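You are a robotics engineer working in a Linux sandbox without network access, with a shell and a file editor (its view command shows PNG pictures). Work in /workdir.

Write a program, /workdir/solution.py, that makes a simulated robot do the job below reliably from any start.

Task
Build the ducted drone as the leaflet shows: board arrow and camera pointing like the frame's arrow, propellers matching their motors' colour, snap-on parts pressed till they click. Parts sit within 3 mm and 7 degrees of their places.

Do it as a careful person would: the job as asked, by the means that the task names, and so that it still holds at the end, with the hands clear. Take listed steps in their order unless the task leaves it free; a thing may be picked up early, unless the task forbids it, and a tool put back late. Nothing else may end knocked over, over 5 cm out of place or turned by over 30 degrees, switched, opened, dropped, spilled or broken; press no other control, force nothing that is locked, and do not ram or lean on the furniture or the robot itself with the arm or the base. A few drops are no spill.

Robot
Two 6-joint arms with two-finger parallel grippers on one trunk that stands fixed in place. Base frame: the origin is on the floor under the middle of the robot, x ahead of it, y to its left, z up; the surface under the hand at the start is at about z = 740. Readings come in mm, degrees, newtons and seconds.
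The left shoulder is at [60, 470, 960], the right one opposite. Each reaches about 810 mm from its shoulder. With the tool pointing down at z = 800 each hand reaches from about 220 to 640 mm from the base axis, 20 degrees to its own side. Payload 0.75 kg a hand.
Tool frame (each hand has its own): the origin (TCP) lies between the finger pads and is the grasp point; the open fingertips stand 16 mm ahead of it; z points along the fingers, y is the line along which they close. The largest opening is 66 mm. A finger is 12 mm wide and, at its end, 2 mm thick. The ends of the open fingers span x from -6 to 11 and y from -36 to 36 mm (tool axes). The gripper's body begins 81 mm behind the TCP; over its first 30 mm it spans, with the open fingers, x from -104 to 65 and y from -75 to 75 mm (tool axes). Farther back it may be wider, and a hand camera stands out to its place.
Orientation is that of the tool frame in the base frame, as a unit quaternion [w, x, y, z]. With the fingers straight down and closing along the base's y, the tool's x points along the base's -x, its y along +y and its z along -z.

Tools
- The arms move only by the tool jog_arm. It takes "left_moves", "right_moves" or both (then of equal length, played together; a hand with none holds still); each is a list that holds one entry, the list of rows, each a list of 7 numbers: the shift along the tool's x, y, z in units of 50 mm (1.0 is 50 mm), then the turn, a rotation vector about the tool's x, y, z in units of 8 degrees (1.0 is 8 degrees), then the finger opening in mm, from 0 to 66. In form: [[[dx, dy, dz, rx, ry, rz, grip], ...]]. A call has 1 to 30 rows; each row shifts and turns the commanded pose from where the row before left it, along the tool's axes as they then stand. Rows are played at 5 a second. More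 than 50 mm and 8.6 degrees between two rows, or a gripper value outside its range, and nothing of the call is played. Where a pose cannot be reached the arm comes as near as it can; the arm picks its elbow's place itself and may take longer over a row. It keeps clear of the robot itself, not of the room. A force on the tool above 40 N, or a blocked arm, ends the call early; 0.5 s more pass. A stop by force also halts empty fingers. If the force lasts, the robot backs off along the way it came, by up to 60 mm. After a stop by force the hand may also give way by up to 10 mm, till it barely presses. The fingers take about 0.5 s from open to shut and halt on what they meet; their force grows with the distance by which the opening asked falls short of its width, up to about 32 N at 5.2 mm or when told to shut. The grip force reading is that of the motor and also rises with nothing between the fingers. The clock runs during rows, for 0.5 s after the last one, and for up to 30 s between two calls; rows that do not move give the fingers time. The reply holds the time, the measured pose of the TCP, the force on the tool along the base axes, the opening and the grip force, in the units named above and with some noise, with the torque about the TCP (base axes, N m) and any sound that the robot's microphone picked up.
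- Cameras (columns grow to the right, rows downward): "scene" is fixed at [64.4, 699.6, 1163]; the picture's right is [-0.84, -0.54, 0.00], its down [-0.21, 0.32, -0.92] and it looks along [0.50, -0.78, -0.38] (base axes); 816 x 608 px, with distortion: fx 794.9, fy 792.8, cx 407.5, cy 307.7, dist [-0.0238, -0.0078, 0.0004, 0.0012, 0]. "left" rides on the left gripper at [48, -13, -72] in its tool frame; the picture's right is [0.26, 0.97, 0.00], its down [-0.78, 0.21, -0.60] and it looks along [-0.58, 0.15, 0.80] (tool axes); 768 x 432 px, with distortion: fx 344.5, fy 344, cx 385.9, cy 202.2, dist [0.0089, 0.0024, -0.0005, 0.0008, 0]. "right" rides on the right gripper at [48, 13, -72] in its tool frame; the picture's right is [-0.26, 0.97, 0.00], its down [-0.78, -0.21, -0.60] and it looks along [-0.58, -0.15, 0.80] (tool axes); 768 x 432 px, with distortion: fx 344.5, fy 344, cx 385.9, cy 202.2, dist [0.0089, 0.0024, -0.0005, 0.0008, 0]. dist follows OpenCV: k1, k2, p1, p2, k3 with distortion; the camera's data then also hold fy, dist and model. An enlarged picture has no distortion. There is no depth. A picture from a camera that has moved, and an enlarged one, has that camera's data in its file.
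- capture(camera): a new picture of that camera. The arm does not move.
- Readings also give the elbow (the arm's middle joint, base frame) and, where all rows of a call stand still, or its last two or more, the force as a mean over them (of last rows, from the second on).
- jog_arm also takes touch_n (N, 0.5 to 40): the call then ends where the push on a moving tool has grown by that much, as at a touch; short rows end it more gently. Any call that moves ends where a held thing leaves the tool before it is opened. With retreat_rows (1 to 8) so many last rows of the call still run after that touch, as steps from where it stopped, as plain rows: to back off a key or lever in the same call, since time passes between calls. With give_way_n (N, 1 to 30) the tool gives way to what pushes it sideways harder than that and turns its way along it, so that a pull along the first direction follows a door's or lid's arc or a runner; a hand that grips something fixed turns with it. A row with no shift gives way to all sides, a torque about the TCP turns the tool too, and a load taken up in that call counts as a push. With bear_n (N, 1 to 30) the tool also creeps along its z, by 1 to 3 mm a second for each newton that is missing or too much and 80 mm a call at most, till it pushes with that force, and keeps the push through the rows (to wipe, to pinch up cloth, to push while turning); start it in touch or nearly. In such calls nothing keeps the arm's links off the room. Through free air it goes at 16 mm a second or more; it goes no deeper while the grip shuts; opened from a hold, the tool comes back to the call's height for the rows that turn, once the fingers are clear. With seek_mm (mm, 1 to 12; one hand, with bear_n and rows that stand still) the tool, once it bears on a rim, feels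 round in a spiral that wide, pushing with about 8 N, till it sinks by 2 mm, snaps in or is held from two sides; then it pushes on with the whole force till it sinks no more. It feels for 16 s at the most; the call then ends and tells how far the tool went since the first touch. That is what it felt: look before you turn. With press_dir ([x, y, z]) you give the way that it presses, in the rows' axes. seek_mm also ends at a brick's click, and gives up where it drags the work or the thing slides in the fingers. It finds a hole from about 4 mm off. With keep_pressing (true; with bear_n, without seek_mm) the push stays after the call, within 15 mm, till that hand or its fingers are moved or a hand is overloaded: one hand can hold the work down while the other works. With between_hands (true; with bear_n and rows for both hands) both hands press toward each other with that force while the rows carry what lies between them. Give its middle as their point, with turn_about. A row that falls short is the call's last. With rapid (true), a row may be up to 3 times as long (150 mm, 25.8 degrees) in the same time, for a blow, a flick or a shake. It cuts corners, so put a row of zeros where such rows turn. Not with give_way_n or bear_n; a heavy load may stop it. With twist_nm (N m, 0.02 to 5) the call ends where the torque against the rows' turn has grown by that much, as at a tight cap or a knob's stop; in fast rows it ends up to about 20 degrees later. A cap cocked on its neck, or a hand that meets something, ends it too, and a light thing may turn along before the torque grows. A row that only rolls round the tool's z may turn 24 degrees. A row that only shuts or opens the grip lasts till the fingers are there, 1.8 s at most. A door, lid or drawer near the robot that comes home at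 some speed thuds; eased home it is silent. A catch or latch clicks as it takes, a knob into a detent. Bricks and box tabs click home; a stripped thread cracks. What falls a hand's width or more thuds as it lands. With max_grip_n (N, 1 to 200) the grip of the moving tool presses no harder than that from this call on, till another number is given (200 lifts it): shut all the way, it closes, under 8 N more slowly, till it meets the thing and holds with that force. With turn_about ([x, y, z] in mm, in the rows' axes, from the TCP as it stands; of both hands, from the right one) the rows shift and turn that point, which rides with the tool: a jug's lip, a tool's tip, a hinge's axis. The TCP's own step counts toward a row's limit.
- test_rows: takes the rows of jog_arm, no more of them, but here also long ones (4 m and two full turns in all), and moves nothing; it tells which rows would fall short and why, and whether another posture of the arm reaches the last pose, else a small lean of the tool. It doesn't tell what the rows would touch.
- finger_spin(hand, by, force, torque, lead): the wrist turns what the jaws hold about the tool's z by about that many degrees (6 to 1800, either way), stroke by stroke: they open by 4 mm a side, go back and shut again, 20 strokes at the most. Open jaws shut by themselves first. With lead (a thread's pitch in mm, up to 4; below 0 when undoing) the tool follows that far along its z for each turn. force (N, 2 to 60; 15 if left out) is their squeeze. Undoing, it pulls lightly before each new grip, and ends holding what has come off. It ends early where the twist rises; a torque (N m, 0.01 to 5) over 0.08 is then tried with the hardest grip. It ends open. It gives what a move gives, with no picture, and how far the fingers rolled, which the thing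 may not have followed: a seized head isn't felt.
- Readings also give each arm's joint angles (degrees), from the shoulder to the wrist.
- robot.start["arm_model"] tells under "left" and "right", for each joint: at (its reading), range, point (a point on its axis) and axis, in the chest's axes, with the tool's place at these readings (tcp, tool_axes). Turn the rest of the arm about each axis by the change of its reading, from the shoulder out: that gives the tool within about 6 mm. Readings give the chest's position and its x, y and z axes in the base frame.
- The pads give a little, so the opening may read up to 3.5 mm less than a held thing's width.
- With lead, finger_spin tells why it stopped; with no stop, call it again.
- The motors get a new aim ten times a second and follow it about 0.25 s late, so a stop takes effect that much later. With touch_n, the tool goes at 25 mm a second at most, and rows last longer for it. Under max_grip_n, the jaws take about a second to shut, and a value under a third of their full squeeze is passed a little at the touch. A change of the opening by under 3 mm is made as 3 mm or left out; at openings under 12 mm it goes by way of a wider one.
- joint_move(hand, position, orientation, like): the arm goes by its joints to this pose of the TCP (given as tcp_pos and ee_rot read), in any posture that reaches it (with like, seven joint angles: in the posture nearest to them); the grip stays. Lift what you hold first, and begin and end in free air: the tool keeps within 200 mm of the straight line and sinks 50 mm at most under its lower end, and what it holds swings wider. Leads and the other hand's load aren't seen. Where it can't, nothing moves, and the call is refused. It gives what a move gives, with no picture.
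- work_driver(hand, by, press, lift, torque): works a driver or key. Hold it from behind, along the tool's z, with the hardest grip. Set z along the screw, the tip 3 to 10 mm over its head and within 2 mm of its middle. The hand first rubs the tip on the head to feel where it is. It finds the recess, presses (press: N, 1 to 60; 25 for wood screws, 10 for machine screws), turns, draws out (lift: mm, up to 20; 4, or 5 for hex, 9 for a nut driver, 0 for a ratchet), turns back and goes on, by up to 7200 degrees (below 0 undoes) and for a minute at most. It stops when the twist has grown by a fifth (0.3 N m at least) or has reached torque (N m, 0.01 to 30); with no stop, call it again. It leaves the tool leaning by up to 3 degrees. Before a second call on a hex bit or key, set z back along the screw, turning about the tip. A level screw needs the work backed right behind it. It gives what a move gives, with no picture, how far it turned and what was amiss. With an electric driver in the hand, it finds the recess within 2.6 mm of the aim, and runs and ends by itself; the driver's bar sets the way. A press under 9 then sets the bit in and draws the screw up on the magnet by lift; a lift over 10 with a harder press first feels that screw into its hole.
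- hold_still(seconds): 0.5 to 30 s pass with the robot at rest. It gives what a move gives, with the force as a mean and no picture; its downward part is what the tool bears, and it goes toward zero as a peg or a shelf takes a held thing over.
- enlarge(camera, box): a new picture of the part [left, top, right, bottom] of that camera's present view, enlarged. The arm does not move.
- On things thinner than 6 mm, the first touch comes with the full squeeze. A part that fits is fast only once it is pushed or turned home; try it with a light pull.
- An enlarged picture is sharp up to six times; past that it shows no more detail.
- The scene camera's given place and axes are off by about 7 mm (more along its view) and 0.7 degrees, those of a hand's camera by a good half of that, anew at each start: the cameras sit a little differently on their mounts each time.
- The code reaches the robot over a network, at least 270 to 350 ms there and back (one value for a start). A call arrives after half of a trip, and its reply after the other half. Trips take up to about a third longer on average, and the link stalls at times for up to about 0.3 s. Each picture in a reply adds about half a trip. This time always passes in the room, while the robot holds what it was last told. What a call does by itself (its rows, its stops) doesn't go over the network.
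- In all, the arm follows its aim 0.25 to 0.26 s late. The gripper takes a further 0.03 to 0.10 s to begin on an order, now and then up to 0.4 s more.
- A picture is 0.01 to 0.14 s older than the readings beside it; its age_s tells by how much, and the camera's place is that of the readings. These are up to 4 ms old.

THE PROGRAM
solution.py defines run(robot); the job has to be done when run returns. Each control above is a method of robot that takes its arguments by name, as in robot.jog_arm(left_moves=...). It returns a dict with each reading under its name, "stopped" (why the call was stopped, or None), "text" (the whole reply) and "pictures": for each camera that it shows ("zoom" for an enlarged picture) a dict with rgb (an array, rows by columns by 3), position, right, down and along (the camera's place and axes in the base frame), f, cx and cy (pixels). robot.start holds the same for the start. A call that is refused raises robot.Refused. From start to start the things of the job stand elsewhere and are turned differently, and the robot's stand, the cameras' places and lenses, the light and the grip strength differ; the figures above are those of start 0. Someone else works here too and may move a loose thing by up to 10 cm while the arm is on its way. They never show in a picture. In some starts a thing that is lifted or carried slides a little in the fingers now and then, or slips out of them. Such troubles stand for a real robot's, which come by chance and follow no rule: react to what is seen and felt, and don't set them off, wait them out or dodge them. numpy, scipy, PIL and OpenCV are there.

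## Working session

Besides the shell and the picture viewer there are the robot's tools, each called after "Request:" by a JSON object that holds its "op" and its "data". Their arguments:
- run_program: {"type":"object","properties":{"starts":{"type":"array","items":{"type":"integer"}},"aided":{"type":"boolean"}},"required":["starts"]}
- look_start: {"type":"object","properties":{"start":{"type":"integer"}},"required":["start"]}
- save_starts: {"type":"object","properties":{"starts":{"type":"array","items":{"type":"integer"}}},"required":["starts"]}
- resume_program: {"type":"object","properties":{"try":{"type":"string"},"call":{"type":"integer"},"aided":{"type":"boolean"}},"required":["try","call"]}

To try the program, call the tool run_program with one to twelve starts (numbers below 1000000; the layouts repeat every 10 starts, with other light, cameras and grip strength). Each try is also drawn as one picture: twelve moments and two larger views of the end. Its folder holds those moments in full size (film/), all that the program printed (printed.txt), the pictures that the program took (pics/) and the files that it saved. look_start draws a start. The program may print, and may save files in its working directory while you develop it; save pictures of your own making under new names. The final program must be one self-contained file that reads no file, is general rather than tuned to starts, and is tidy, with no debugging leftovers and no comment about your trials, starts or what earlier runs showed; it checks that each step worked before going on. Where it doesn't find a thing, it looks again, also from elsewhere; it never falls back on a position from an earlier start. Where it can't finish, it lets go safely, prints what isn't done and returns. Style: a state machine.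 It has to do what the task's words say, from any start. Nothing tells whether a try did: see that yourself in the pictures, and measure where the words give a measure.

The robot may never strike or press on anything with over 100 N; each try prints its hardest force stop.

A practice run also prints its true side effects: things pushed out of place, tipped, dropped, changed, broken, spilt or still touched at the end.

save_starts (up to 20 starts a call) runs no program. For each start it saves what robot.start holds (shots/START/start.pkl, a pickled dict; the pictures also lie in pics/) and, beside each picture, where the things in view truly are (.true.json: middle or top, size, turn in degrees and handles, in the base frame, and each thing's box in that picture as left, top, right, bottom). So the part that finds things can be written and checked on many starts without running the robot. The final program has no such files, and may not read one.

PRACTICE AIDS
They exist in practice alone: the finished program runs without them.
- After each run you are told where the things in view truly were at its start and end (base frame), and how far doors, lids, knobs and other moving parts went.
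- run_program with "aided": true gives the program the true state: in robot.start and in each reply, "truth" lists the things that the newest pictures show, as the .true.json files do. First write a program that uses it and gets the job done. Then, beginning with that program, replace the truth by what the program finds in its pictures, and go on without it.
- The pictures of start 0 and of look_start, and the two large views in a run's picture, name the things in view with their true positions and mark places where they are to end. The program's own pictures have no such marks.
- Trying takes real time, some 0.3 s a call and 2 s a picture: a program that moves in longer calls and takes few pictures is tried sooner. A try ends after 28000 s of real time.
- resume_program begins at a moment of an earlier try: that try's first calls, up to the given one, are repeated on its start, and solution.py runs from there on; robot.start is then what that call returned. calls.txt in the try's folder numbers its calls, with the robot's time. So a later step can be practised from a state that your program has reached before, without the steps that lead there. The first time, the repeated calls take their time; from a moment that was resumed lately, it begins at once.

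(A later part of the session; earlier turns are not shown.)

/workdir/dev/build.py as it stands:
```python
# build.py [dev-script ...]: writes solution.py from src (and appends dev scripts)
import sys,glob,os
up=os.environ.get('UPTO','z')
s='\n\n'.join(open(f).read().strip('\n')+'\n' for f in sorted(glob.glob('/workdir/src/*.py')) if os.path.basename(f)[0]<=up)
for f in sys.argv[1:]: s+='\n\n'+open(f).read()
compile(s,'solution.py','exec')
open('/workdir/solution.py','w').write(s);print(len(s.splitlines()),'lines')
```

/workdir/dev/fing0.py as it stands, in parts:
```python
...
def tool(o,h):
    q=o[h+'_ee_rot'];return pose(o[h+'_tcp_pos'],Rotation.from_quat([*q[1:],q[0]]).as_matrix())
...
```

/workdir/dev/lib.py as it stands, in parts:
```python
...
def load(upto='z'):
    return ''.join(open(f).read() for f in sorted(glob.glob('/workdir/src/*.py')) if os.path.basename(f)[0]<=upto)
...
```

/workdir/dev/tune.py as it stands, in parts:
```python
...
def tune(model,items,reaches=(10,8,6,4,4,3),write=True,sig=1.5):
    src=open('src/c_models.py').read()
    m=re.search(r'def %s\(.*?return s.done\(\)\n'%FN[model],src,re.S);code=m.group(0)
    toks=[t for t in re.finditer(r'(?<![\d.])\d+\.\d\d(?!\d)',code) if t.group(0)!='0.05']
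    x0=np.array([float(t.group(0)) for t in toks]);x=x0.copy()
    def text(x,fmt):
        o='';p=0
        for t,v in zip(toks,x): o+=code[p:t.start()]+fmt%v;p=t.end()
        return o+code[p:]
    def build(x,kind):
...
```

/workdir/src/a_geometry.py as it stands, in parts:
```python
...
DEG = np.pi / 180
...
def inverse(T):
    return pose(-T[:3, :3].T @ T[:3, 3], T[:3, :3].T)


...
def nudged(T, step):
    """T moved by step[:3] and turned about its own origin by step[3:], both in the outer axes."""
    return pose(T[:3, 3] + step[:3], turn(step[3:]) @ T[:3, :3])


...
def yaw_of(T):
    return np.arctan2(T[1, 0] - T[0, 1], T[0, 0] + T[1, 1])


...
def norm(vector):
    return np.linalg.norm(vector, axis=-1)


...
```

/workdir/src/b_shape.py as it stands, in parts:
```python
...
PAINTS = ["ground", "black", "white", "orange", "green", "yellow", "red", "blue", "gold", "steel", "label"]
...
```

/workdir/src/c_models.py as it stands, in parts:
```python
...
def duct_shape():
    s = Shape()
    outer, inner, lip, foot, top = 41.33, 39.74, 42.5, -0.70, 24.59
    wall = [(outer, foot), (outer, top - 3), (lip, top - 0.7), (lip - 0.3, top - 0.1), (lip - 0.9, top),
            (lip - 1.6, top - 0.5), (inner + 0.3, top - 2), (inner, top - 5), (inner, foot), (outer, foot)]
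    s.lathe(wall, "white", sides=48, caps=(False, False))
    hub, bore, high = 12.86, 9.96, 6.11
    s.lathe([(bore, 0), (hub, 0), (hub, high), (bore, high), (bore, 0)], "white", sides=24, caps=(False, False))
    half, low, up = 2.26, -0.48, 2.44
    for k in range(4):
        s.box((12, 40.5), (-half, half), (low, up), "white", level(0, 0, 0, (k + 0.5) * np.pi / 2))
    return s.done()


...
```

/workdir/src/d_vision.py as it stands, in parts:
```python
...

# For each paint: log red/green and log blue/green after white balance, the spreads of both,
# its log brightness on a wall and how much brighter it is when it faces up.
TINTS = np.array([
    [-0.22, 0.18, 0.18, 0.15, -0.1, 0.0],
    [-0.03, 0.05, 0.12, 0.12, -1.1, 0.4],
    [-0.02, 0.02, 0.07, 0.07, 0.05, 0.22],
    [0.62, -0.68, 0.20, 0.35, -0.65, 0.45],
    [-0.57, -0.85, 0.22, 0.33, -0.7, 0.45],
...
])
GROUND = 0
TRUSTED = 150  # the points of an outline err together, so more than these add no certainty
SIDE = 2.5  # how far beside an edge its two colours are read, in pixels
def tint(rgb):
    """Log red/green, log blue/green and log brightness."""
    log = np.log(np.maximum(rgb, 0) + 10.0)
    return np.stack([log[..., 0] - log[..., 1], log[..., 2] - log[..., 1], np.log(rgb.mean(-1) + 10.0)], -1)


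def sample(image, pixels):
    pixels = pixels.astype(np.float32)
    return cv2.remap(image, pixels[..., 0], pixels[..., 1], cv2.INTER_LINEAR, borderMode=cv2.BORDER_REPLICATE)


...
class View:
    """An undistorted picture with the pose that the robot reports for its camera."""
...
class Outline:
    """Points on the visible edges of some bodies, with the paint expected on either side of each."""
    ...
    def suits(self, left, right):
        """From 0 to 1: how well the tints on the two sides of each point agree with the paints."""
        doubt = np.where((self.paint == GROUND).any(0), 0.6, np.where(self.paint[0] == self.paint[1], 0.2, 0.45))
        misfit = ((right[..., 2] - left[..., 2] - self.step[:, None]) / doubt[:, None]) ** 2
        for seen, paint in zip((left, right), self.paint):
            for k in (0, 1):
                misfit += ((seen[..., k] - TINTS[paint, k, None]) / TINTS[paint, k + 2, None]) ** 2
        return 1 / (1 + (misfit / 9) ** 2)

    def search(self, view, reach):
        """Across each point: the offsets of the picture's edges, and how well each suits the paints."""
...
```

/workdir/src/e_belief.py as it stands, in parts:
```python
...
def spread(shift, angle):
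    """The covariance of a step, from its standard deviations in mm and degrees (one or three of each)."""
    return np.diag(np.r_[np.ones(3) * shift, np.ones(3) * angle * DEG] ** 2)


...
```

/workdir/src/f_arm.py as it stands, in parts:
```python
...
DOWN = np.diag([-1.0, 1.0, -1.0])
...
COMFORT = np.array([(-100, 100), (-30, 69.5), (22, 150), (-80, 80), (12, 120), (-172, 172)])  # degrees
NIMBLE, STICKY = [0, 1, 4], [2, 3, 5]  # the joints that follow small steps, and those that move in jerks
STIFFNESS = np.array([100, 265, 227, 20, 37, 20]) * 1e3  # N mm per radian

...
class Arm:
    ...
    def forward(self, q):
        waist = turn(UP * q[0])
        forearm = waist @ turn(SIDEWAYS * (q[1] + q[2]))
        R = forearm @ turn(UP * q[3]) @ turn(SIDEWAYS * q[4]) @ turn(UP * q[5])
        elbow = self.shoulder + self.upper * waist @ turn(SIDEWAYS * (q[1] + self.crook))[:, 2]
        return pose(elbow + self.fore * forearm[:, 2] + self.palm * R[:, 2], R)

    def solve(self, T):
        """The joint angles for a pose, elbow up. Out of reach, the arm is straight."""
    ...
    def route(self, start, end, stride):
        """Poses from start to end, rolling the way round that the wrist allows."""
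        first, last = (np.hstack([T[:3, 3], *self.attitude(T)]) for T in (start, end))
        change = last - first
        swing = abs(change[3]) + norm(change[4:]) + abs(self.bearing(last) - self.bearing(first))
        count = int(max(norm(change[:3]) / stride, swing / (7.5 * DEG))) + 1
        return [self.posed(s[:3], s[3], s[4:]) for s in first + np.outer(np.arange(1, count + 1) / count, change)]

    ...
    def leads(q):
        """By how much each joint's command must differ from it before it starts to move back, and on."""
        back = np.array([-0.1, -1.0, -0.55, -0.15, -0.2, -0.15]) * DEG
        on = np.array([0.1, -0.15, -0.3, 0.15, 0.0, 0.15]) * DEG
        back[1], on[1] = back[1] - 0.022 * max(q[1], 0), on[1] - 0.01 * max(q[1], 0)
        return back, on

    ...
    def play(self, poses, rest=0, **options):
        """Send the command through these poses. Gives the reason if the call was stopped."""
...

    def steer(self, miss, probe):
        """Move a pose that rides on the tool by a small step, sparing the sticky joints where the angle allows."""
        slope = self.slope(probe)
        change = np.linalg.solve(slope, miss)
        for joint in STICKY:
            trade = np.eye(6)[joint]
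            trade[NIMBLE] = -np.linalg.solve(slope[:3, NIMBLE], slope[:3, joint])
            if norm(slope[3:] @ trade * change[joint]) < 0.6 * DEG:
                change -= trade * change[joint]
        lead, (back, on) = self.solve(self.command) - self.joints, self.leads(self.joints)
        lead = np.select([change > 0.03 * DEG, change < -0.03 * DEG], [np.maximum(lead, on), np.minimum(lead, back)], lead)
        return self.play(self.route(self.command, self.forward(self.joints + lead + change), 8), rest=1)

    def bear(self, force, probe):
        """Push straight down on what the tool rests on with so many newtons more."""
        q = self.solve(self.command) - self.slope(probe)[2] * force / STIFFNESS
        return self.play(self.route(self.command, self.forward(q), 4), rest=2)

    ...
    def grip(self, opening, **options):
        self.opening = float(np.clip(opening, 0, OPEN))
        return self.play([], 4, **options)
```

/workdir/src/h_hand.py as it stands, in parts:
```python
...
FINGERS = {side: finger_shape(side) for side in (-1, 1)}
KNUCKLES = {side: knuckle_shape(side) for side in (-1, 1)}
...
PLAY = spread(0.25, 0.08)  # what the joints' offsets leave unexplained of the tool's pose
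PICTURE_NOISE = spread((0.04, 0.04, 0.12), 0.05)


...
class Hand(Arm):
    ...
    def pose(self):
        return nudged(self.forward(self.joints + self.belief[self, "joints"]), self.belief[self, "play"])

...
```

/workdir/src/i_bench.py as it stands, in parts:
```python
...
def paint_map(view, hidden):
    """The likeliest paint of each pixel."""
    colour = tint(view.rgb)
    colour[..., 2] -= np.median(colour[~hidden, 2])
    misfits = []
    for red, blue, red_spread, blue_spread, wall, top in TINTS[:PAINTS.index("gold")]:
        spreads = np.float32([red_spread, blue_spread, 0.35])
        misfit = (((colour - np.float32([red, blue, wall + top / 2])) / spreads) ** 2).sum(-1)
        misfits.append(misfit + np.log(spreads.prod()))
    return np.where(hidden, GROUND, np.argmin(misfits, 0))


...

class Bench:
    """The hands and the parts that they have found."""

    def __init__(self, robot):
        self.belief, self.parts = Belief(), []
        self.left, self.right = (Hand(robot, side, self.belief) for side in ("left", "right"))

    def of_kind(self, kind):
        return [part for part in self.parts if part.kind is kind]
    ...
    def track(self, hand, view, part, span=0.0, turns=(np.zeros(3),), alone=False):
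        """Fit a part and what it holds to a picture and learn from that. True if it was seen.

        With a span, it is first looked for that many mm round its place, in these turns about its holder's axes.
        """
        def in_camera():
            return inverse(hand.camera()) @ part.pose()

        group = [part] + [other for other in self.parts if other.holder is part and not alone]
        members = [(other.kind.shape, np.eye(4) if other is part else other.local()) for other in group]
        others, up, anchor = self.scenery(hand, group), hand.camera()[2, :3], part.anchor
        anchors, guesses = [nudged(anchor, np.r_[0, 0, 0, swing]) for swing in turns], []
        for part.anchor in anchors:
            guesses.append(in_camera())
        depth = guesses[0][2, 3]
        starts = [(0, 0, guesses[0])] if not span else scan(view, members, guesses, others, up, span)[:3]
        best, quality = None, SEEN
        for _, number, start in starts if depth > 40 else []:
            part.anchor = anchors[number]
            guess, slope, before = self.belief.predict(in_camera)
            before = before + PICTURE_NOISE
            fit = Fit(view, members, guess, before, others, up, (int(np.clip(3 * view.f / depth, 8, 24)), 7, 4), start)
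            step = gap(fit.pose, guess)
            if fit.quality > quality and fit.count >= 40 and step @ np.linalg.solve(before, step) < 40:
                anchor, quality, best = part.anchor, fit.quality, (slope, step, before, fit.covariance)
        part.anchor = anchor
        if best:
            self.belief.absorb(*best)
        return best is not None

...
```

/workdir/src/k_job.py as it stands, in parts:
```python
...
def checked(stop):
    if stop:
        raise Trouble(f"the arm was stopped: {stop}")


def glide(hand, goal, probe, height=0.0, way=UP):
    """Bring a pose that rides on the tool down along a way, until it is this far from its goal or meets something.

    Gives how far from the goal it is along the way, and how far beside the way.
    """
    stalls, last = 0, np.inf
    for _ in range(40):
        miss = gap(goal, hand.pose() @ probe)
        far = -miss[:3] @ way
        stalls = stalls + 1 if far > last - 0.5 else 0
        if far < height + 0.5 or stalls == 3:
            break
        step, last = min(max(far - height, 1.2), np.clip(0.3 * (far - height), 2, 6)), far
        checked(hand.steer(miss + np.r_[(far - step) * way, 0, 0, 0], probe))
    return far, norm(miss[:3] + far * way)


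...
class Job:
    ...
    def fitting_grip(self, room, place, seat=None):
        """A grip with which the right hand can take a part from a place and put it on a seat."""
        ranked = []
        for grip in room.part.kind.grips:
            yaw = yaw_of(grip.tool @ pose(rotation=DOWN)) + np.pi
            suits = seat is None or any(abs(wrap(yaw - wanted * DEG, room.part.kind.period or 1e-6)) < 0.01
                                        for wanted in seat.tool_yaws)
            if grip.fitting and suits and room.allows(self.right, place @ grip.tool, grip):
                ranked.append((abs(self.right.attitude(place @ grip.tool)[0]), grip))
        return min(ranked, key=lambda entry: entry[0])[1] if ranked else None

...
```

View /tmp/a.png

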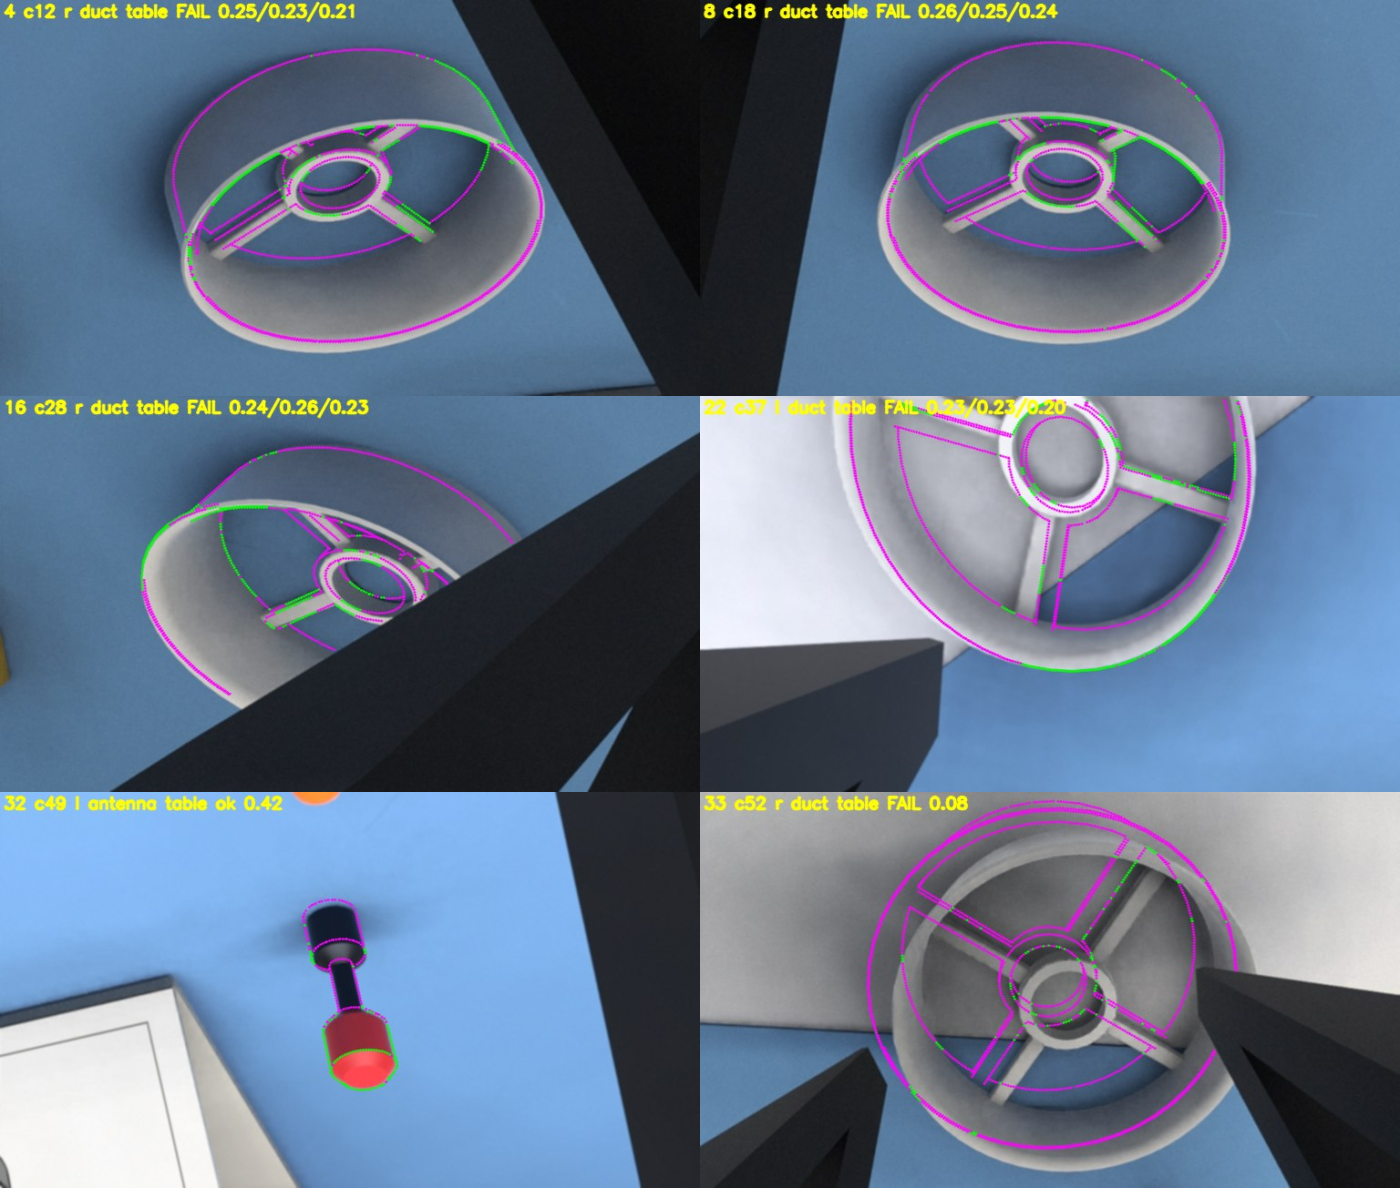

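```bash
cd /workdir; python3 - <<'E'
import sys;sys.path.insert(0,'dev')
from lib import *
seen={}
for st in range(20):
    for t in json.load(open(f'shots/{st}/pics/000_scene.true.json'))['things']:
        seen.setdefault(t['name'],[]).append(t)
for k,v in seen.items():
    if any(w in k for w in('drone frame','board','duct','prop','canopy','battery','antenna')): print(k,{tuple(t.get('size',[])) for t in v},{t['centre'][2] for t in v},{a:b for a,b in v[0].items() if a not in('name','size','centre')})
for k in KINDS: print(k.name,np.ptp(k.shape.points,axis=0),k.shape.points[:,2].min())
E
cat runs/011_start0/pics/$(ls runs/011_start0/pics | grep json | tail -1)
```

```text
ducted drone frame {(144.0, 136.0, 32.0)} {756.0} {'yaw': -90.0, 'tilt': 0, 'foot_top_z': [740.0, 772.0], 'box': [372, 294, 516, 372]}
flight board {(34.0, 34.0, 13.0)} {746.0} {'yaw': -57.0, 'tilt': 0, 'foot_top_z': [740.0, 753.0], 'box': [582, 286, 610, 300]}
propeller duct {(85.0, 85.0, 26.0)} {753.0} {'yaw': -97.0, 'tilt': 0, 'foot_top_z': [740.0, 766.0], 'box': [449, 389, 538, 457]}
push-on propeller {(76.0, 13.0, 16.0)} {748.0} {'yaw': -90.0, 'tilt': 0, 'foot_top_z': [740.0, 756.0], 'box': [307, 483, 367, 530]}
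camera canopy {(43.0, 65.0, 29.0)} {754.0} {'yaw': -90.0, 'tilt': 0, 'foot_top_z': [740.0, 769.0], 'box': [441, 231, 482, 256]}
clip-in battery {(19.0, 58.0, 18.0)} {749.0} {'yaw': -4.0, 'tilt': 0, 'foot_top_z': [740.0, 758.0], 'box': [545, 254, 573, 276]}
video antenna {(16.0, 16.0, 45.0)} {762.0} {'yaw': -86.0, 'tilt': 0, 'foot_top_z': [740.0, 785.0], 'box': [154, 356, 173, 398]}
frame [135.99 143.99  28.81] 0.0
duct [85.12 85.12 25.29] -0.7
flight board [34.02 34.02 12.63] 0.0
canopy [65.7  43.   28.82] 0.0
battery [58.   17.94 18.28] 0.0
orange propeller [12.97 76.   15.97] 0.0
green propeller [12.97 76.   15.97] 0.0
antenna [16.09 16.09 45.54] 0.0
{"position": [470.0, -326.7, 853.7], "right": [0.3526, -0.9358, -0.0042], "down": [-0.7407, -0.2817, 0.6099], "along": [-0.5719, -0.2119, -0.7925], "f": 1000.0, "cx": 382.5, "cy": 477.4, "age_s": 0.039}
```

```bash
cd /workdir; python3 - <<'E'
def sub(f,a,b,n=1):
    s=open(f).read();assert a in s,(f,a);open(f,'w').write(s.replace(a,b,n))
sub('src/c_models.py','-0.70, 24.59','0, 25.60')
sub('src/c_models.py','12.86, 9.96, 6.11','12.86, 9.96, 7.00')
sub('src/c_models.py','2.26, -0.48, 2.44','2.26, 0.20, 3.20')
sub('src/i_bench.py','''            before = before + PICTURE_NOISE
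''','''            before = before + picture_noise(view, guess, part.kind.radius)
''')
sub('src/i_bench.py','''class Bench:''','''def picture_noise(view, T, size):
    """What a fitted pose errs by however sharp the fit is, most of all in the distance that its size tells."""
    along = np.r_[T[:3, 3] * (0.003 + 0.6 * T[2, 3] / (view.f * size)), 0, 0, 0]
    return spread(0.06, 0.15) + np.outer(along, along)


class Bench:''')
sub('src/h_hand.py','PICTURE_NOISE = spread((0.04, 0.04, 0.12), 0.05)\n','')
sub('src/k_job.py','yaw_of(grip.tool @ pose(rotation=DOWN)) + np.pi','yaw_of(grip.tool @ pose(rotation=DOWN))')
sub('src/k_job.py','@ pose(rotation=DOWN)) + np.pi','@ pose(rotation=DOWN))')
f='src/f_arm.py'
s=open(f).read()
a=s.index('    def steer(');b=s.index('    def bear(')
s=s[:a]+'''    def sink(self, step, probe):
        """Take up the shoulder's slack, then nudge the command of a pose that rides on the tool."""
        q = self.solve(self.command)
        q[1] = max(q[1], self.joints[1] + self.leads(self.joints)[1][1] - 0.3 * DEG)
        return self.play(self.route(self.command, nudged(self.forward(q) @ probe, step) @ inverse(probe), 6), rest=1)

'''+s[b:]
s=s.replace('NIMBLE, STICKY = [0, 1, 4], [2, 3, 5]  # the joints that follow small steps, and those that move in jerks\n','')
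open(f,'w').write(s)
sub('src/k_job.py','''        step, last = min(max(far - height, 1.2), np.clip(0.3 * (far - height), 2, 6)), far
        checked(hand.steer(miss + np.r_[(far - step) * way, 0, 0, 0], probe))
''','''        aside = miss[:3] + far * way
        shift = aside * np.clip(norm(aside) / 4, 0.55, 0.85) - way * np.clip(0.3 * (far - height), min(2, far - height + 0.4), 6)
        checked(hand.sink(np.r_[shift, miss[3:] * (norm(miss[3:]) > 0.8 * DEG)], probe))
        last = far
''')
f='dev/x_log.py'
s=open(f).read().replace('hand.steer','hand.sink');open(f,'w').write(s)
E
cat > dev/items.py <<'E'
import sys;sys.path.insert(0,'dev')
from lib import *
SH={k.name:k.shape for k in KINDS}
for s in(-1,1): SH['finger',s]=FINGERS[s];SH['knuckle',s]=KNUCKLES[s]
def picture(run,call):
    p=f'/workdir/runs/{run}/pics/{call:03d}_zoom'
    d=json.load(open(p+'.json'));d['rgb']=np.array(Image.open(p+'.png').convert('RGB'));return d
def items(runs,cond=lambda it:it['ok']):
    for run in runs:
        for it in pickle.load(open(f'/workdir/runs/{run}/log.pkl','rb'))['items']:
            if cond(it):
                it['run']=run;it['members']=[(SH[a],T) for a,T in it['members']];it['others']=[(SH[a],T) for a,T in it['others']];yield it
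def view_of(it): return View(picture(it['run'],it['call']),it['gains'])
E
cat > dev/tints2.py <<'E'
import sys;sys.path.insert(0,'dev')
from items import *
rows=[];suits=Outline.suits
for it in items(sys.argv[1:],lambda it:it['ok'] and it['q']>.45):
    v=view_of(it);o=Outline(v,[(s,it['pose']@T) for s,T in it['members']],it['others'],it['up'],6.0)
    Outline.suits=lambda s,l,r:1.0
    pl,me=o.search(v,4);Outline.suits=suits
    k=(np.abs(pl[:,0])<1.5)&(me[:,0]>.25)
    c=[tint(sample(v.rgb,(o.pixels+(pl[:,:1]+sg*SIDE)*o.across)[None]))[0][k] for sg in(-1,1)]
    rows.append(np.c_[o.paint[:,k].T,o.rise[:,k].T,c[0],c[1]])
R=np.concatenate(rows);np.save('/tmp/tints.npy',R)
P=np.r_[R[:,0],R[:,1]].astype(int);rise=np.r_[R[:,2],R[:,3]];C=np.r_[R[:,4:7],R[:,7:10]]
mad=lambda x:(np.percentile(x,90,axis=0)-np.percentile(x,10,axis=0))/2.56
for i,p in enumerate(PAINTS):
    print(p.ljust(7),*[f"{n} {k.sum():6d} {np.mean(np.percentile(C[k],[10,50,90],axis=0),0)} {mad(C[k])} |" for n,k in(('wall',(P==i)&(rise<.4)),('top',(P==i)&(rise>.7))) if k.sum()>20])
d=R[:,9]-R[:,6];A=np.zeros((len(R),22))
for s,sg in((0,-1),(1,1)):
    np.add.at(A,(np.arange(len(R)),R[:,s].astype(int)),sg);np.add.at(A,(np.arange(len(R)),11+R[:,s].astype(int)),sg*R[:,2+s])
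x=np.linalg.solve(A.T@A+3*np.eye(22),A.T@d+3*TINTS[:,4:6].T.ravel());print(x.reshape(2,11));r=d-A@x
g=(R[:,:2]==0).any(1);s=R[:,0]==R[:,1];print('res ground',r[g].std(),'same',r[s].std(),'other',r[~g&~s].std())
E
python3 dev/tints2.py 008_start0 008_start1 011_start0 011_start1
```

```text
Traceback (most recent call last):
  File "/workdir/dev/tints2.py", line 5, in <module>
    v=view_of(it);o=Outline(v,[(s,it['pose']@T) for s,T in it['members']],it['others'],it['up'],6.0)
  File "/workdir/dev/items.py", line 13, in view_of
    def view_of(it): return View(picture(it['run'],it['call']),it['gains'])
                                 ~~~~~~~^^^^^^^^^^^^^^^^^^^^^^
  File "/workdir/dev/items.py", line 7, in picture
    d=json.load(open(p+'.json'));d['rgb']=np.array(Image.open(p+'.png').convert('RGB'));return d
                ~~~~^^^^^^^^^^^
FileNotFoundError: [Errno 2] No such file or directory: '/workdir/runs/008_start0/pics/010_zoom.json'
```

```bash
cd /workdir; ls runs/008_start0/pics | head -30 | tr '\n' ' '; ls runs/008_start0/pics | wc -l; head -12 runs/008_start0/calls.txt | cut -c1-150; grep -c enlarge runs/008_start0/calls.txt; du -sh runs; df -h /workdir | tail -1
```

```text
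000_left.json 000_left.png 000_right.json 000_right.png 000_scene.json 000_scene.png 003_zoom.json 003_zoom.png 007_zoom.json 007_zoom.png 009_zoom.json 009_zoom.png 011_zoom.json 011_zoom.png 012_zoom.json 012_zoom.png 013_zoom.json 013_zoom.png 014_zoom.json 014_zoom.png 015_zoom.json 015_zoom.png 016_zoom.json 016_zoom.png 017_zoom.json 017_zoom.png 020_zoom.json 020_zoom.png 021_zoom.json 021_zoom.png 98
1 1.7 s joint_move
2 3.3 s jog_arm
3 3.7 s enlarge
4 6.0 s joint_move
5 7.6 s jog_arm
6 7.9 s enlarge
7 10.7 s jog_arm
8 11.0 s enlarge
9 11.8 s enlarge
10 12.6 s enlarge
11 13.3 s enlarge
12 14.0 s enlarge
46
617M	runs
/dev/vda        252G  2.4G   79G   3% /
```

```bash
cd /workdir; python3 - <<'E'
s=open('dev/items.py').read()
s=s.replace("""    p=f'/workdir/runs/{run}/pics/{call:03d}_zoom'
""","""    calls=[int(l.split()[0]) for l in open(f'/workdir/runs/{run}/calls.txt') if 'enlarge' in l]
    fs=sorted(glob.glob(f'/workdir/runs/{run}/pics/*_zoom.png'),key=lambda f:int(os.path.basename(f).split('_')[0]))
    p=fs[calls.index(call)-len(calls)][:-4]
""")
open('dev/items.py','w').write(s)
E
python3 dev/tints2.py 008_start0 008_start1 011_start0 011_start1
```

```text
ground  top  14957 [-0.19  0.17  4.56] [0.12 0.09 0.38] |
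black   wall   3294 [-0.13  0.15  3.56] [0.09 0.07 0.2 ] | top   5510 [-0.03  0.06  4.04] [0.02 0.03 0.23] |
white   wall   3693 [-0.06  0.08  4.62] [0.05 0.06 0.29] | top   5709 [ 0.   -0.    5.08] [0.01 0.02 0.29] |
orange  wall    419 [ 0.44 -0.36  4.29] [0.16 0.41 0.32] | top   1150 [ 0.57 -0.51  4.83] [0.1  0.22 0.24] |
green   wall    469 [-0.74 -0.61  4.2 ] [0.15 0.38 0.29] | top   1417 [-0.58 -0.82  4.68] [0.09 0.19 0.27] |
yellow  wall    786 [ 0.18 -0.81  4.45] [0.11 0.46 0.22] | top    901 [ 0.22 -1.    4.89] [0.02 0.11 0.14] |
red     wall    141 [0.86 0.27 4.18] [0.17 0.03 0.11] | top    108 [1.11 0.07 4.64] [0.05 0.03 0.03] |
blue    wall    467 [-0.54  0.61  4.05] [0.18 0.21 0.25] | top   1940 [-0.43  0.46  4.33] [0.25 0.16 0.33] |
gold    wall     85 [ 0.11 -0.57  3.86] [0.08 0.14 0.34] | top    789 [ 0.19 -0.65  4.78] [0.05 0.13 0.36] |
steel   wall    241 [-0.14  0.04  4.22] [0.14 0.19 0.35] | top    204 [-0.02  0.03  5.05] [0.03 0.04 0.27] |
label   wall    189 [-0.11  0.16  4.62] [0.01 0.01 0.04] |
[[-0.22 -1.12 -0.12 -0.43 -0.51 -0.48 -0.7  -0.85 -1.16 -0.51  0.04]
 [-0.12  0.35  0.33  0.27  0.22  0.36  0.66  0.2   1.    0.67  0.02]]
res ground 0.3353135924683428 same 0.2846349011851057 other 0.2882978234822867
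```

```bash
cd /workdir; python3 - <<'E'
def sub(f,a,b,n=1):
    s=open(f).read();assert a in s,(f,a);open(f,'w').write(s.replace(a,b,n))
f='src/d_vision.py'
s=open(f).read();a=s.index('# For each paint');b=s.index('GROUND = 0')
s=s[:a]+'''# For each paint where it faces up: log red/green and log blue/green after white balance, and the spreads of both.
# Then its log brightness on a wall, and how much brighter it is where it faces up.
TINTS = np.array([
    [-0.20, 0.18, 0.18, 0.15, -0.25, 0.0],
    [-0.04, 0.06, 0.10, 0.10, -1.1, 0.35],
    [0.0, 0.01, 0.06, 0.06, -0.1, 0.3],
    [0.60, -0.60, 0.18, 0.33, -0.55, 0.35],
    [-0.57, -0.83, 0.20, 0.31, -0.6, 0.3],
    [0.22, -1.0, 0.10, 0.38, -0.45, 0.4],
    [1.10, 0.08, 0.26, 0.14, -0.7, 0.5],
    [-0.48, 0.52, 0.33, 0.26, -0.95, 0.3],
    [0.18, -0.55, 0.16, 0.33, -0.9, 0.7],
    [-0.02, 0.04, 0.11, 0.11, -0.5, 0.55],
    [0.0, 0.04, 0.08, 0.08, -0.1, 0.0],
])
BOUNCE = (-0.11, 0.12)  # walls take on this much of the mat's blue, give or take half of it
'''+s[b:]
s=s.replace('''        for seen, paint in zip((left, right), self.paint):
            for k in (0, 1):
                misfit += ((seen[..., k] - TINTS[paint, k, None]) / TINTS[paint, k + 2, None]) ** 2
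''','''        for seen, paint, rise in zip((left, right), self.paint[..., None], self.rise[..., None]):
            for k in (0, 1):
                bounce = BOUNCE[k] * (1 - rise)
                misfit += ((seen[..., k] - TINTS[paint, k] - bounce) / (TINTS[paint, k + 2] + np.abs(bounce) / 2)) ** 2
''')
open(f,'w').write(s)
sub('src/i_bench.py','spreads = np.float32([red_spread, blue_spread, 0.35])','spreads = np.float32([red_spread + 0.02, blue_spread + 0.02, 0.35])')
E
python3 dev/build.py dev/x_log.py
```

```text
1651 lines
```

Request:
{"op": "run_program", "data": {"starts": [0,1]}}

```text
start 0: the program ran to its end; ended at 618 s after 471 calls; force stops 3, the hardest at 40 N; side effects: none; picture: runs/013_start0/film.png
truly, at the start (base frame, mm): ducted drone frame middle [528.0, -92.0, 756.0], turned -90.0 degrees; flight board middle [426.0, -342.0, 746.0], turned -57.0 degrees; propeller duct middle [377.0, 72.0, 753.0], turned -97.0 degrees; propeller duct middle [385.0, -189.0, 753.0], turned -73.0 degrees; propeller duct middle [618.0, -285.0, 753.0], turned -90.0 degrees; propeller duct middle [545.0, 60.0, 753.0], turned -61.0 degrees; push-on propeller middle [428.0, 254.0, 748.0], turned -90.0 degrees; push-on propeller middle [579.0, 239.0, 748.0], turned -93.0 degrees; push-on propeller middle [636.0, 209.0, 748.0], turned -112.0 degrees; push-on propeller middle [521.0, 200.0, 748.0], turned -127.0 degrees; camera canopy middle [683.0, -406.0, 754.0], turned -90.0 degrees; clip-in battery middle [515.0, -414.0, 749.0], turned -4.0 degrees; video antenna middle [708.0, 199.0, 762.0], turned -86.0 degrees; thumb nut middle [450.0, 337.0, 746.0], turned -90.0 degrees; thumb nut middle [508.0, 337.0, 746.0], turned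 -90.0 degrees; spacer middle [450.0, 387.0, 752.0], turned -90.0 degrees
truly, at the end (base frame, mm): ducted drone frame middle [413.0, -174.0, 756.0], turned -52.0 degrees; propeller duct middle [377.0, 72.0, 753.0], turned -97.0 degrees; propeller duct middle [406.0, -253.0, 760.0], turned -52.0 degrees; propeller duct middle [335.0, -162.0, 760.0], turned -52.0 degrees; propeller duct middle [545.0, 60.0, 753.0], turned -61.0 degrees; push-on propeller middle [428.0, 254.0, 748.0], turned -90.0 degrees; push-on propeller middle [579.0, 239.0, 748.0], turned -93.0 degrees; push-on propeller middle [636.0, 209.0, 748.0], turned -112.0 degrees; push-on propeller middle [521.0, 200.0, 748.0], turned -127.0 degrees; camera canopy middle [414.0, -174.0, 765.0], turned 128.0 degrees; clip-in battery middle [515.0, -414.0, 749.0], turned -4.0 degrees; video antenna middle [708.0, 199.0, 762.0], turned -86.0 degrees; spacer middle [450.0, 387.0, 752.0], turned -90.0 degrees; thumb nut middle [450.0, 337.0, 746.0], turned -90.0 degrees; top plate middle [480.0, 475.0, 748.0], turned -95.0 degrees; spacer middle [508.0, 387.0, 752.0], turned -90.0 degrees

start 1: the program ran to its end; ended at 765 s after 548 calls; force stops 5, the hardest at 40 N; side effects: none; picture: runs/013_start1/film.png
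truly, at the start (base frame, mm): ducted drone frame middle [569.0, -67.0, 756.0], turned -87.0 degrees; flight board middle [467.0, -438.0, 746.0], turned -65.0 degrees; propeller duct middle [441.0, 78.0, 753.0], turned -105.0 degrees; propeller duct middle [453.0, -256.0, 753.0], turned -80.0 degrees; propeller duct middle [599.0, -266.0, 753.0], turned -89.0 degrees; propeller duct middle [566.0, 97.0, 753.0], turned -68.0 degrees; push-on propeller middle [455.0, 263.0, 748.0], turned -86.0 degrees; push-on propeller middle [580.0, 255.0, 748.0], turned -115.0 degrees; push-on propeller middle [660.0, 179.0, 748.0], turned -108.0 degrees; push-on propeller middle [421.0, 207.0, 748.0], turned -87.0 degrees; camera canopy middle [583.0, -395.0, 754.0], turned -110.0 degrees; clip-in battery middle [502.0, -362.0, 749.0], turned 16.0 degrees; video antenna middle [722.0, 244.0, 762.0], turned -120.0 degrees; thumb nut middle [450.0, 337.0, 746.0], turned -90.0 degrees; spacer middle [450.0, 387.0, 752.0], turned -90.0 degrees; thumb nut middle [508.0, 337.0, 746.0], turned -90.0 degrees
truly, at the end (base frame, mm): ducted drone frame middle [418.0, -168.0, 756.0], turned -49.0 degrees; propeller duct middle [497.0, -176.0, 760.0], turned -139.0 degrees; propeller duct middle [416.0, -247.0, 760.0], turned -50.0 degrees; propeller duct middle [339.0, -159.0, 760.0], turned -48.0 degrees; propeller duct middle [566.0, 97.0, 753.0], turned -68.0 degrees; push-on propeller middle [455.0, 263.0, 748.0], turned -86.0 degrees; push-on propeller middle [580.0, 255.0, 748.0], turned -115.0 degrees; push-on propeller middle [660.0, 179.0, 748.0], turned -108.0 degrees; push-on propeller middle [421.0, 207.0, 748.0], turned -87.0 degrees; camera canopy middle [418.0,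 -168.0, 762.0], turned -49.0 degrees; clip-in battery middle [502.0, -362.0, 749.0], turned 16.0 degrees; video antenna middle [722.0, 244.0, 762.0], turned -120.0 degrees; spacer middle [450.0, 387.0, 752.0], turned -90.0 degrees; thumb nut middle [450.0, 337.0, 746.0], turned -90.0 degrees; spacer middle [508.0, 387.0, 752.0], turned -90.0 degrees; top plate middle [480.0, 475.0, 748.0], turned -95.0 degrees
```

```bash
cd /workdir; sed -n '/^APPROACH.*flight/,$p' runs/013_start1/log.txt | grep -v "^CHOOSE\|^GRASP\|^CARRY" | cut -c1-250 | head -120; tail -12 runs/013_start1/log.txt | cut -c1-200;  tail -6 runs/013_start0/log.txt | cut -c1-200
```

```text
APPROACH c130 t=173.4 cpu=15 right flight board at [ 467.09 -439.12] roll -21 lean 0 cost 0.0 q [  5.  32. 106.   0.  42. -21.] -> seat
  [49 c132 r flight board table ok 0.68] n=1144 span=0.0 step [ 1.45 -0.37 -1.  ] [-0.07  0.1  -0.73] sd [0.05 0.02 0.13] m=2
   glide to 24.0 c132: 42.7(1.0,-0.2) 37.0(2.7,-0.5) 33.1(0.7,-0.6) 30.3(0.1,0.3) 29.4(-1.0,0.1) 28.0(-2.1,0.4) 26.4(-2.7,0.2) 23.9(-0.4,0.2) ang [-0.03  0.07 -0.01]
  [50 c140 r flight board table ok 0.69] n=1094 span=0.0 step [ 0.12  0.61 -0.81] [-0.08  0.05 -0.01] sd [0.04 0.02 0.11] m=11
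   glide to 7.0 c140: 23.8(-0.3,0.6) 19.7(-0.9,0.9) 16.4(-0.6,0.8) 13.4(0.0,0.7) 11.0(1.1,0.6) 8.9(1.4,0.6) 6.3(1.7,0.2) ang [-0.14 -0.22  0.21]
   glide to 7.0 c147: 15.1(1.8,0.2) 14.8(0.4,-0.1) 13.1(0.6,-0.1) 11.3(0.5,-0.1) 9.2(0.5,0.1) 7.1(0.1,0.1) ang [-0.12 -0.33  0.1 ]
   glide to 0.0 c152: 7.1(0.1,0.1) 5.4(-0.3,0.1) 3.2(-0.1,0.1) 1.1(-0.3,0.3) 0.2(-0.9,0.0) ang [-0.16 -0.1   0.1 ]
  [51 c160 r flight board hand ok 0.62] n=1033 span=0.0 step [-0.6  -0.62 -0.07] [-0.43  0.53  0.09] sd [0.05 0.03 0.09] m=1 held [ 0.83 -0.07  0.09 -0.01  0.68 -0.09]
ALIGN c160 t=218.7 cpu=16 
  [52 c161 r frame table ok 0.67] n=720 span=0.0 step [ 0.46  0.17 -0.47] [0.01 0.03 0.11] sd [0.07 0.06 0.22] m=1
   glide to 16.5 c161: 30.9(1.3,0.6) 27.5(1.3,0.7) 23.6(1.7,0.2) 22.5(-3.5,0.3) 19.1(0.1,0.1) 18.8(-0.2,0.1) 17.8(-0.5,0.1) 15.6(-0.5,-0.1) ang [-0.33  0.49  0.18]
  [53 c169 r flight board hand ok 0.65] n=1026 span=0.0 step [-0.01 -0.01  0.04] [ 0.04  0.07 -0.02] sd [0.04 0.03 0.09] m=0 held [ 0.84 -0.08  0.08 -0.06  0.7  -0.07]
  [54 c170 r frame table ok 0.69] n=668 span=0.0 step [ 0.2   0.2  -0.34] [0.02 0.04 0.06] sd [0.07 0.06 0.2 ] m=1
   glide to 8.0 c170: 15.2(-0.4,-0.1) 13.9(0.6,-0.0) 12.1(0.3,-0.2) 9.9(0.4,-0.4) 6.7(1.5,-0.0) ang [-0.15  0.28  0.25]
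   glide to 8.0 c175: 16.4(1.9,-0.1) 16.9(1.0,0.1) 15.0(0.3,0.2) 12.4(0.8,-0.1) 10.3(0.0,-0.2) 9.5(-0.9,-0.1) 7.7(-1.3,-0.1) ang [-0.19  0.38  0.14]
   glide to 8.0 c182: 16.2(-0.3,-0.1) 16.4(-1.7,0.5) 16.3(-2.2,0.5) 15.0(-2.4,0.5) 11.0(1.9,0.0) 8.2(2.6,0.2) ang [ 0.44 -0.36  0.24]
   glide to 8.0 c188: 16.7(2.7,-0.1) 16.8(1.0,-0.0) 14.3(1.6,0.1) 12.3(0.5,-0.1) 9.6(-0.1,0.2) 8.4(-0.8,0.1) ang [ 0.33 -0.4   0.13]
PRESS c194 t=262.9 cpu=16 
   glide to -2.0 c194: 16.4(-0.6,-0.0) 15.6(-2.5,0.4) 11.7(-2.6,0.2) 6.7(-0.0,0.4) 4.3(0.2,0.3) 2.2(-0.0,0.5) 0.9(0.0,0.1) -0.0(-0.1,0.1) -0.0(-0.3,0.1) -0.1(-0.8,0.0) -0.5(-1.1,0.4) ang [-0.34  0.46  0.15]
   press 0 [-1.06 -0.38  0.53] [-0.3  0.5  0.1] lag [-0.2  1.7 -4. ] None 16.0
   press 4 [-1.16 -0.48  0.63] [-0.3  0.5  0.1] lag [-2.5 -0.2 -8. ] [-4.57, -3.97, 20.6] 16.0
   press 8 [-1.26 -0.48  0.63] [-0.3  0.5  0.1] lag [ -4.9  -2.1 -12. ] [-4.48, -4.57, 24.14] 16.0
   press 12 [-1.46 -0.58  0.73] [-0.3  0.5  0.1] lag [ -7.3  -4.1 -16. ] [-1.46, -1.85, 28.83] 16.0
   press 16 [-1.63 -0.61  0.74] [-0.4  0.7  0.1] lag [ -9.7  -6.  -20. ] [-0.81, -1.11, 32.84] 16.0
   press 20 [-1.59 -0.63  0.73] [-0.5  0.5  0.1] lag [-12.1  -7.9 -23.9] [-3.46, -3.37, 35.0] 16.0
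   press 24 [-1.52 -0.84  0.84] [-0.5  0.6  0.1] lag [-14.3 -10.1 -27.7] [-5.53, -4.89, 37.98] 16.0
  !c211 stopped in row 3 (right hand): the force on the tool passed its limit at 40 N (the readings are from after the stop); the commanded pose is now the measured one ['stops so far: 1, the hardest at 40 N', 'stopped in row 3 (right hand): the forc
  !c212 None ['stops so far: 1, the hardest at 40 N']
  [55 c213 r flight board hand ok 0.56] n=925 span=0.0 step [-0.16 -0.14  0.53] [-0.14  0.32 -0.02] sd [0.05 0.03 0.09] m=3 held [ 0.92 -0.08 -0.13 -0.11  0.93 -0.05]
  !c214 None ['stops so far: 1, the hardest at 40 N']
  !c215 None ['stops so far: 1, the hardest at 40 N']
  !c216 None ['stops so far: 1, the hardest at 40 N']
CHECK c216 t=296.7 cpu=16 
  [56 c217 r frame table ok 0.75] n=1325 span=0.0 step [ 1.39  1.02 -0.62] [-0.03  0.03 -0.12] sd [0.09 0.07 0.23] m=2
  [57 c218 r flight board on ok 0.75] n=958 span=0.0 step [-1.12 -1.06 -0.23] [-0.61  0.49  0.04] sd [0.04 0.03 0.13] m=8
   seated flight board [-0.95  0.1   8.71] [ 0.1 -0.1  0. ]
APPROACH c218 t=296.7 cpu=16 right canopy at [ 585.58 -394.25] roll 28 lean 0 cost 0.0 q [ 8. 50. 67.  0. 62. 28.] -> seat
  !c219 None ['stops so far: 1, the hardest at 40 N']
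  !c220 None ['stops so far: 1, the hardest at 40 N']
  [58 c221 r canopy table ok 0.61] n=1116 span=0.0 step [-0.5  -2.31 -1.01] [-0.01  0.06 -0.58] sd [0.08 0.09 0.14] m=2
  !c222 None ['stops so far: 1, the hardest at 40 N']
  !c223 None ['stops so far: 1, the hardest at 40 N']
  !c224 None ['stops so far: 1, the hardest at 40 N']
  !c225 None ['stops so far: 1, the hardest at 40 N']
  !c226 None ['stops so far: 1, the hardest at 40 N']
  !c227 None ['stops so far: 1, the hardest at 40 N']
   glide to 24.0 c221: 42.4(-1.7,-1.5) 40.5(-2.7,-1.9) 35.6(-0.5,-0.8) 32.3(-0.6,-0.5) 29.3(-0.2,-0.0) 26.9(0.8,0.2) 24.1(1.5,0.1) ang [ 0.07 -0.1  -0.4 ]
  [59 c228 r canopy table ok 0.61] n=1190 span=0.0 step [ 0.3   0.06 -1.08] [-0.1   0.05 -0.02] sd [0.08 0.08 0.12] m=4
  !c229 None ['stops so far: 1, the hardest at 40 N']
  !c230 None ['stops so far: 1, the hardest at 40 N']
  !c231 None ['stops so far: 1, the hardest at 40 N']
  !c232 None ['stops so far: 1, the hardest at 40 N']
  !c233 None ['stops so far: 1, the hardest at 40 N']
  !c234 None ['stops so far: 1, the hardest at 40 N']
  !c235 None ['stops so far: 1, the hardest at 40 N']
   glide to 7.0 c228: 23.9(1.8,0.5) 18.7(2.5,0.6) 14.0(2.4,0.4) 11.4(1.0,0.4) 10.0(0.8,0.4) 8.3(-1.2,0.6) 8.0(-2.7,0.5) 5.2(-0.7,0.5) ang [ 0.02 -0.19 -0.26]
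  !c236 None ['stops so far: 1, the hardest at 40 N']
  !c237 None ['stops so far: 1, the hardest at 40 N']
  !c238 None ['stops so far: 1, the hardest at 40 N']
  !c239 None ['stops so far: 1, the hardest at 40 N']
   glide to 0.0 c235: 5.2(-0.7,0.5) 3.0(0.4,0.5) 2.8(-0.0,0.4) 1.6(-0.3,0.2) -0.4(0.0,0.1) ang [ 0.04 -0.08 -0.14]
  !c240 None ['stops so far: 1, the hardest at 40 N']
  !c241 None ['stops so far: 1, the hardest at 40 N']
  !c242 None ['stops so far: 1, the hardest at 40 N']
  [60 c243 r canopy hand ok 0.50] n=1244 span=0.0 step [ 0.17 -0.05  0.2 ] [ 0.09 -0.1  -0.16] sd [0.12 0.09 0.11] m=0 held [-0.08 -0.12 -0.21 -0.01 -0.13  0.16]
ALIGN c243 t=334.8 cpu=17 
  [61 c244 r frame table ok 0.70] n=207 span=0.0 step [-0.1   0.1   0.02] [-0.02  0.02  0.1 ] sd [0.09 0.07 0.27] m=0
  !c245 None ['stops so far: 1, the hardest at 40 N']
  !c246 None ['stops so far: 1, the hardest at 40 N']
  !c247 None ['stops so far: 1, the hardest at 40 N']
  !c248 None ['stops so far: 1, the hardest at 40 N']
  !c249 None ['stops so far: 1, the hardest at 40 N']
  !c250 None ['stops so far: 1, the hardest at 40 N']
   glide to 29.0 c244: 43.1(-1.4,-0.1) 42.0(-2.1,0.0) 37.9(-0.8,-0.1) 36.1(-0.8,-0.2) 33.9(-0.4,-0.0) 31.7(-0.3,0.0) 26.7(3.6,-0.2) ang [ 0.3  -0.41  0.15]
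  [62 c251 r canopy hand ok 0.50] n=1235 span=0.0 step [ 0.03 -0.02  0.01] [-0.06 -0.02 -0.04] sd [0.11 0.08 0.1 ] m=0 held [-0.09 -0.14 -0.23  0.05 -0.1   0.2 ]
  [63 c252 r frame table ok 0.71] n=427 span=0.0 step [ 0.37  0.13 -0.53] [-0.01  0.05 -0.13] sd [0.08 0.05 0.19] m=1
  !c253 None ['stops so far: 1, the hardest at 40 N']
  !c254 None ['stops so far: 1, the hardest at 40 N']
  !c255 None ['stops so far: 1, the hardest at 40 N']
   glide to 20.5 c252: 26.4(3.4,-0.0) 24.6(1.3,-0.1) 22.8(0.9,-0.0) 20.9(0.9,-0.3) ang [ 0.59 -0.66  0.09]
  !c256 None ['stops so far: 1, the hardest at 40 N']
  !c257 None ['stops so far: 1, the hardest at 40 N']
  !c258 None ['stops so far: 1, the hardest at 40 N']
  !c259 None ['stops so far: 1, the hardest at 40 N']
  !c260 None ['stops so far: 1, the hardest at 40 N']
  !c261 None ['stops so far: 1, the hardest at 40 N']
  !c262 None ['stops so far: 1, the hardest at 40 N']
   glide to 20.5 c256: 28.2(1.0,-0.0) 26.6(-0.5,0.1) 26.1(-0.6,0.1) 24.8(-0.7,0.1) 24.0(-0.2,0.1) 22.9(-0.7,0.2) 20.7(-0.5,0.1) ang [-0.09  0.2  -0.01]
PRESS c262 t=358.7 cpu=17 
  !c263 None ['stops so far: 1, the hardest at 40 N']
  !c264 None ['stops so far: 1, the hardest at 40 N']
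  !c265 None ['stops so far: 1, the hardest at 40 N']
  !c266 None ['stops so far: 1, the hardest at 40 N']
  !c267 None ['stops so far: 1, the hardest at 40 N']
  !c268 None ['stops so far: 1, the hardest at 40 N']
  !c269 None ['stops so far: 1, the hardest at 40 N']
  !c270 None ['stops so far: 1, the hardest at 40 N']
   glide to -2.0 c262: 20.7(-0.5,0.1) 14.8(0.2,-0.1) 9.4(0.2,0.0) 5.9(0.2,-0.0) 3.1(0.5,-0.2) 1.2(0.7,-0.1) 0.9(0.5,-0.1) 0.9(-0.1,-0.1) 0.6(-0.1,-0.1) ang [-0.22  0.27  0.01]
   press 0 [ 0.02 -0.14 -0.6 ] [-0.2  0.3  0. ] lag [ 2.5  2.2 -2.1] None 42.2
  !c271 None ['stops so far: 1, the hardest at 40 N']
   press 4 [-0.08 -0.14 -0.5 ] [-0.2  0.3  0. ] lag [ 0.3  0.4 -6.1] [-4.13, -3.73, 18.43] 42.2
  !c272 None ['heard: snap', 'stops so far: 1, the hardest at 40 N']
   press 8 [-0.08  0.17  0.4 ] [-0.2  0.3  0. ] lag [-1.9 -1.1 -9.3] [-4.79, -3.57, 21.99] 42.2
  !c273 None ['stops so far: 1, the hardest at 40 N']
   press 12 [-0.23  0.05  0.4 ] [-0.3  0.4  0. ] lag [ -4.1  -3.  -13.4] [-3.71, -3.49, 25.74] 42.2
  !c274 None ['stops so far: 1, the hardest at 40 N']
   press 16 [-0.33  0.05  0.5 ] [-0.3  0.4  0. ] lag [ -6.4  -4.8 -17.3] [-0.59, -0.51, 30.47] 42.2
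  !c275 None ['stops so far: 1, the hardest at 40 N']
   press 20 [-0.47 -0.11  0.5 ] [-0.4  0.5  0. ] lag [ -8.8  -6.8 -21.3] [-6.49, -5.17, 33.41] 42.2
  !c276 None ['stops so far: 1, the hardest at 40 N']
   press 24 [-0.52 -0.09  0.6 ] [-0.4  0.3  0. ] lag [-11.2  -8.7 -25.1] [-3.19, -2.87, 37.7] 42.2
  !c277 stopped in row 4 (right hand): the force on the tool passed its limit at 40 N (the readings are from after the stop); the commanded pose is now the measured one ['stops so far: 2, the hardest at 40 N', 'stopped in row 4 (right hand): the forc
  !c278 None ['stops so far: 2, the hardest at 40 N']
  [64 c279 r canopy hand ok 0.50] n=1206 span=0.0 step [-0.11 -0.1   0.5 ] [-0.31  0.3   0.05] sd [0.09 0.07 0.1 ] m=5 held [-0.03 -0.16 -0.44  0.09  0.15  0.18]
  !c280 None ['stops so far: 2, the hardest at 40 N']
  !c281 None ['stops so far: 2, the hardest at 40 N']
  !c282 None ['stops so far: 2, the hardest at 40 N']
CHECK c282 t=390.0 cpu=17 
  [65 c283 r frame table ok 0.73] n=881 span=0.0 step [ 0.85  0.54 -0.34] [ 0.01 -0.    0.04] sd [0.09 0.11 0.22] m=1
  [66 c284 r canopy on ok 0.55] n=993 span=0.0 step [-0.73 -0.62  0.1 ] [-0.32  0.1   0.01] sd [0.15 0.1  0.15] m=3
    self.hear(self.robot.jog_arm(**{self.side + "_moves": [rows]}, **options))
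              ~~~~~~~~~~~~~~~~~~^^^^^^^^^^^^^^^^^^^^^^^^^^^^^^^^^^^^^^^^^^^^^
  File "solution.py", line 1618, in f
    o=getattr(s.r,n)(**k);_LOG['calls']+=1
           ~~~~~~~~~~~~^^
Refused: row 1 steps farther than a row can; nothing moved
left [-1.15  0.4   0.02  3.44 -0.13  0.13]
right [-0.21 -0.06  0.28  0.49 -0.95  0.77]
           ~~~~~~~~~~~~^^
Refused: row 1 steps farther than a row can; nothing moved
left [-1.02  0.24  0.07  3.18 -0.24 -0.6 ]
right [ 0.1  -0.11  0.29  0.15  0.06  2.16]
```

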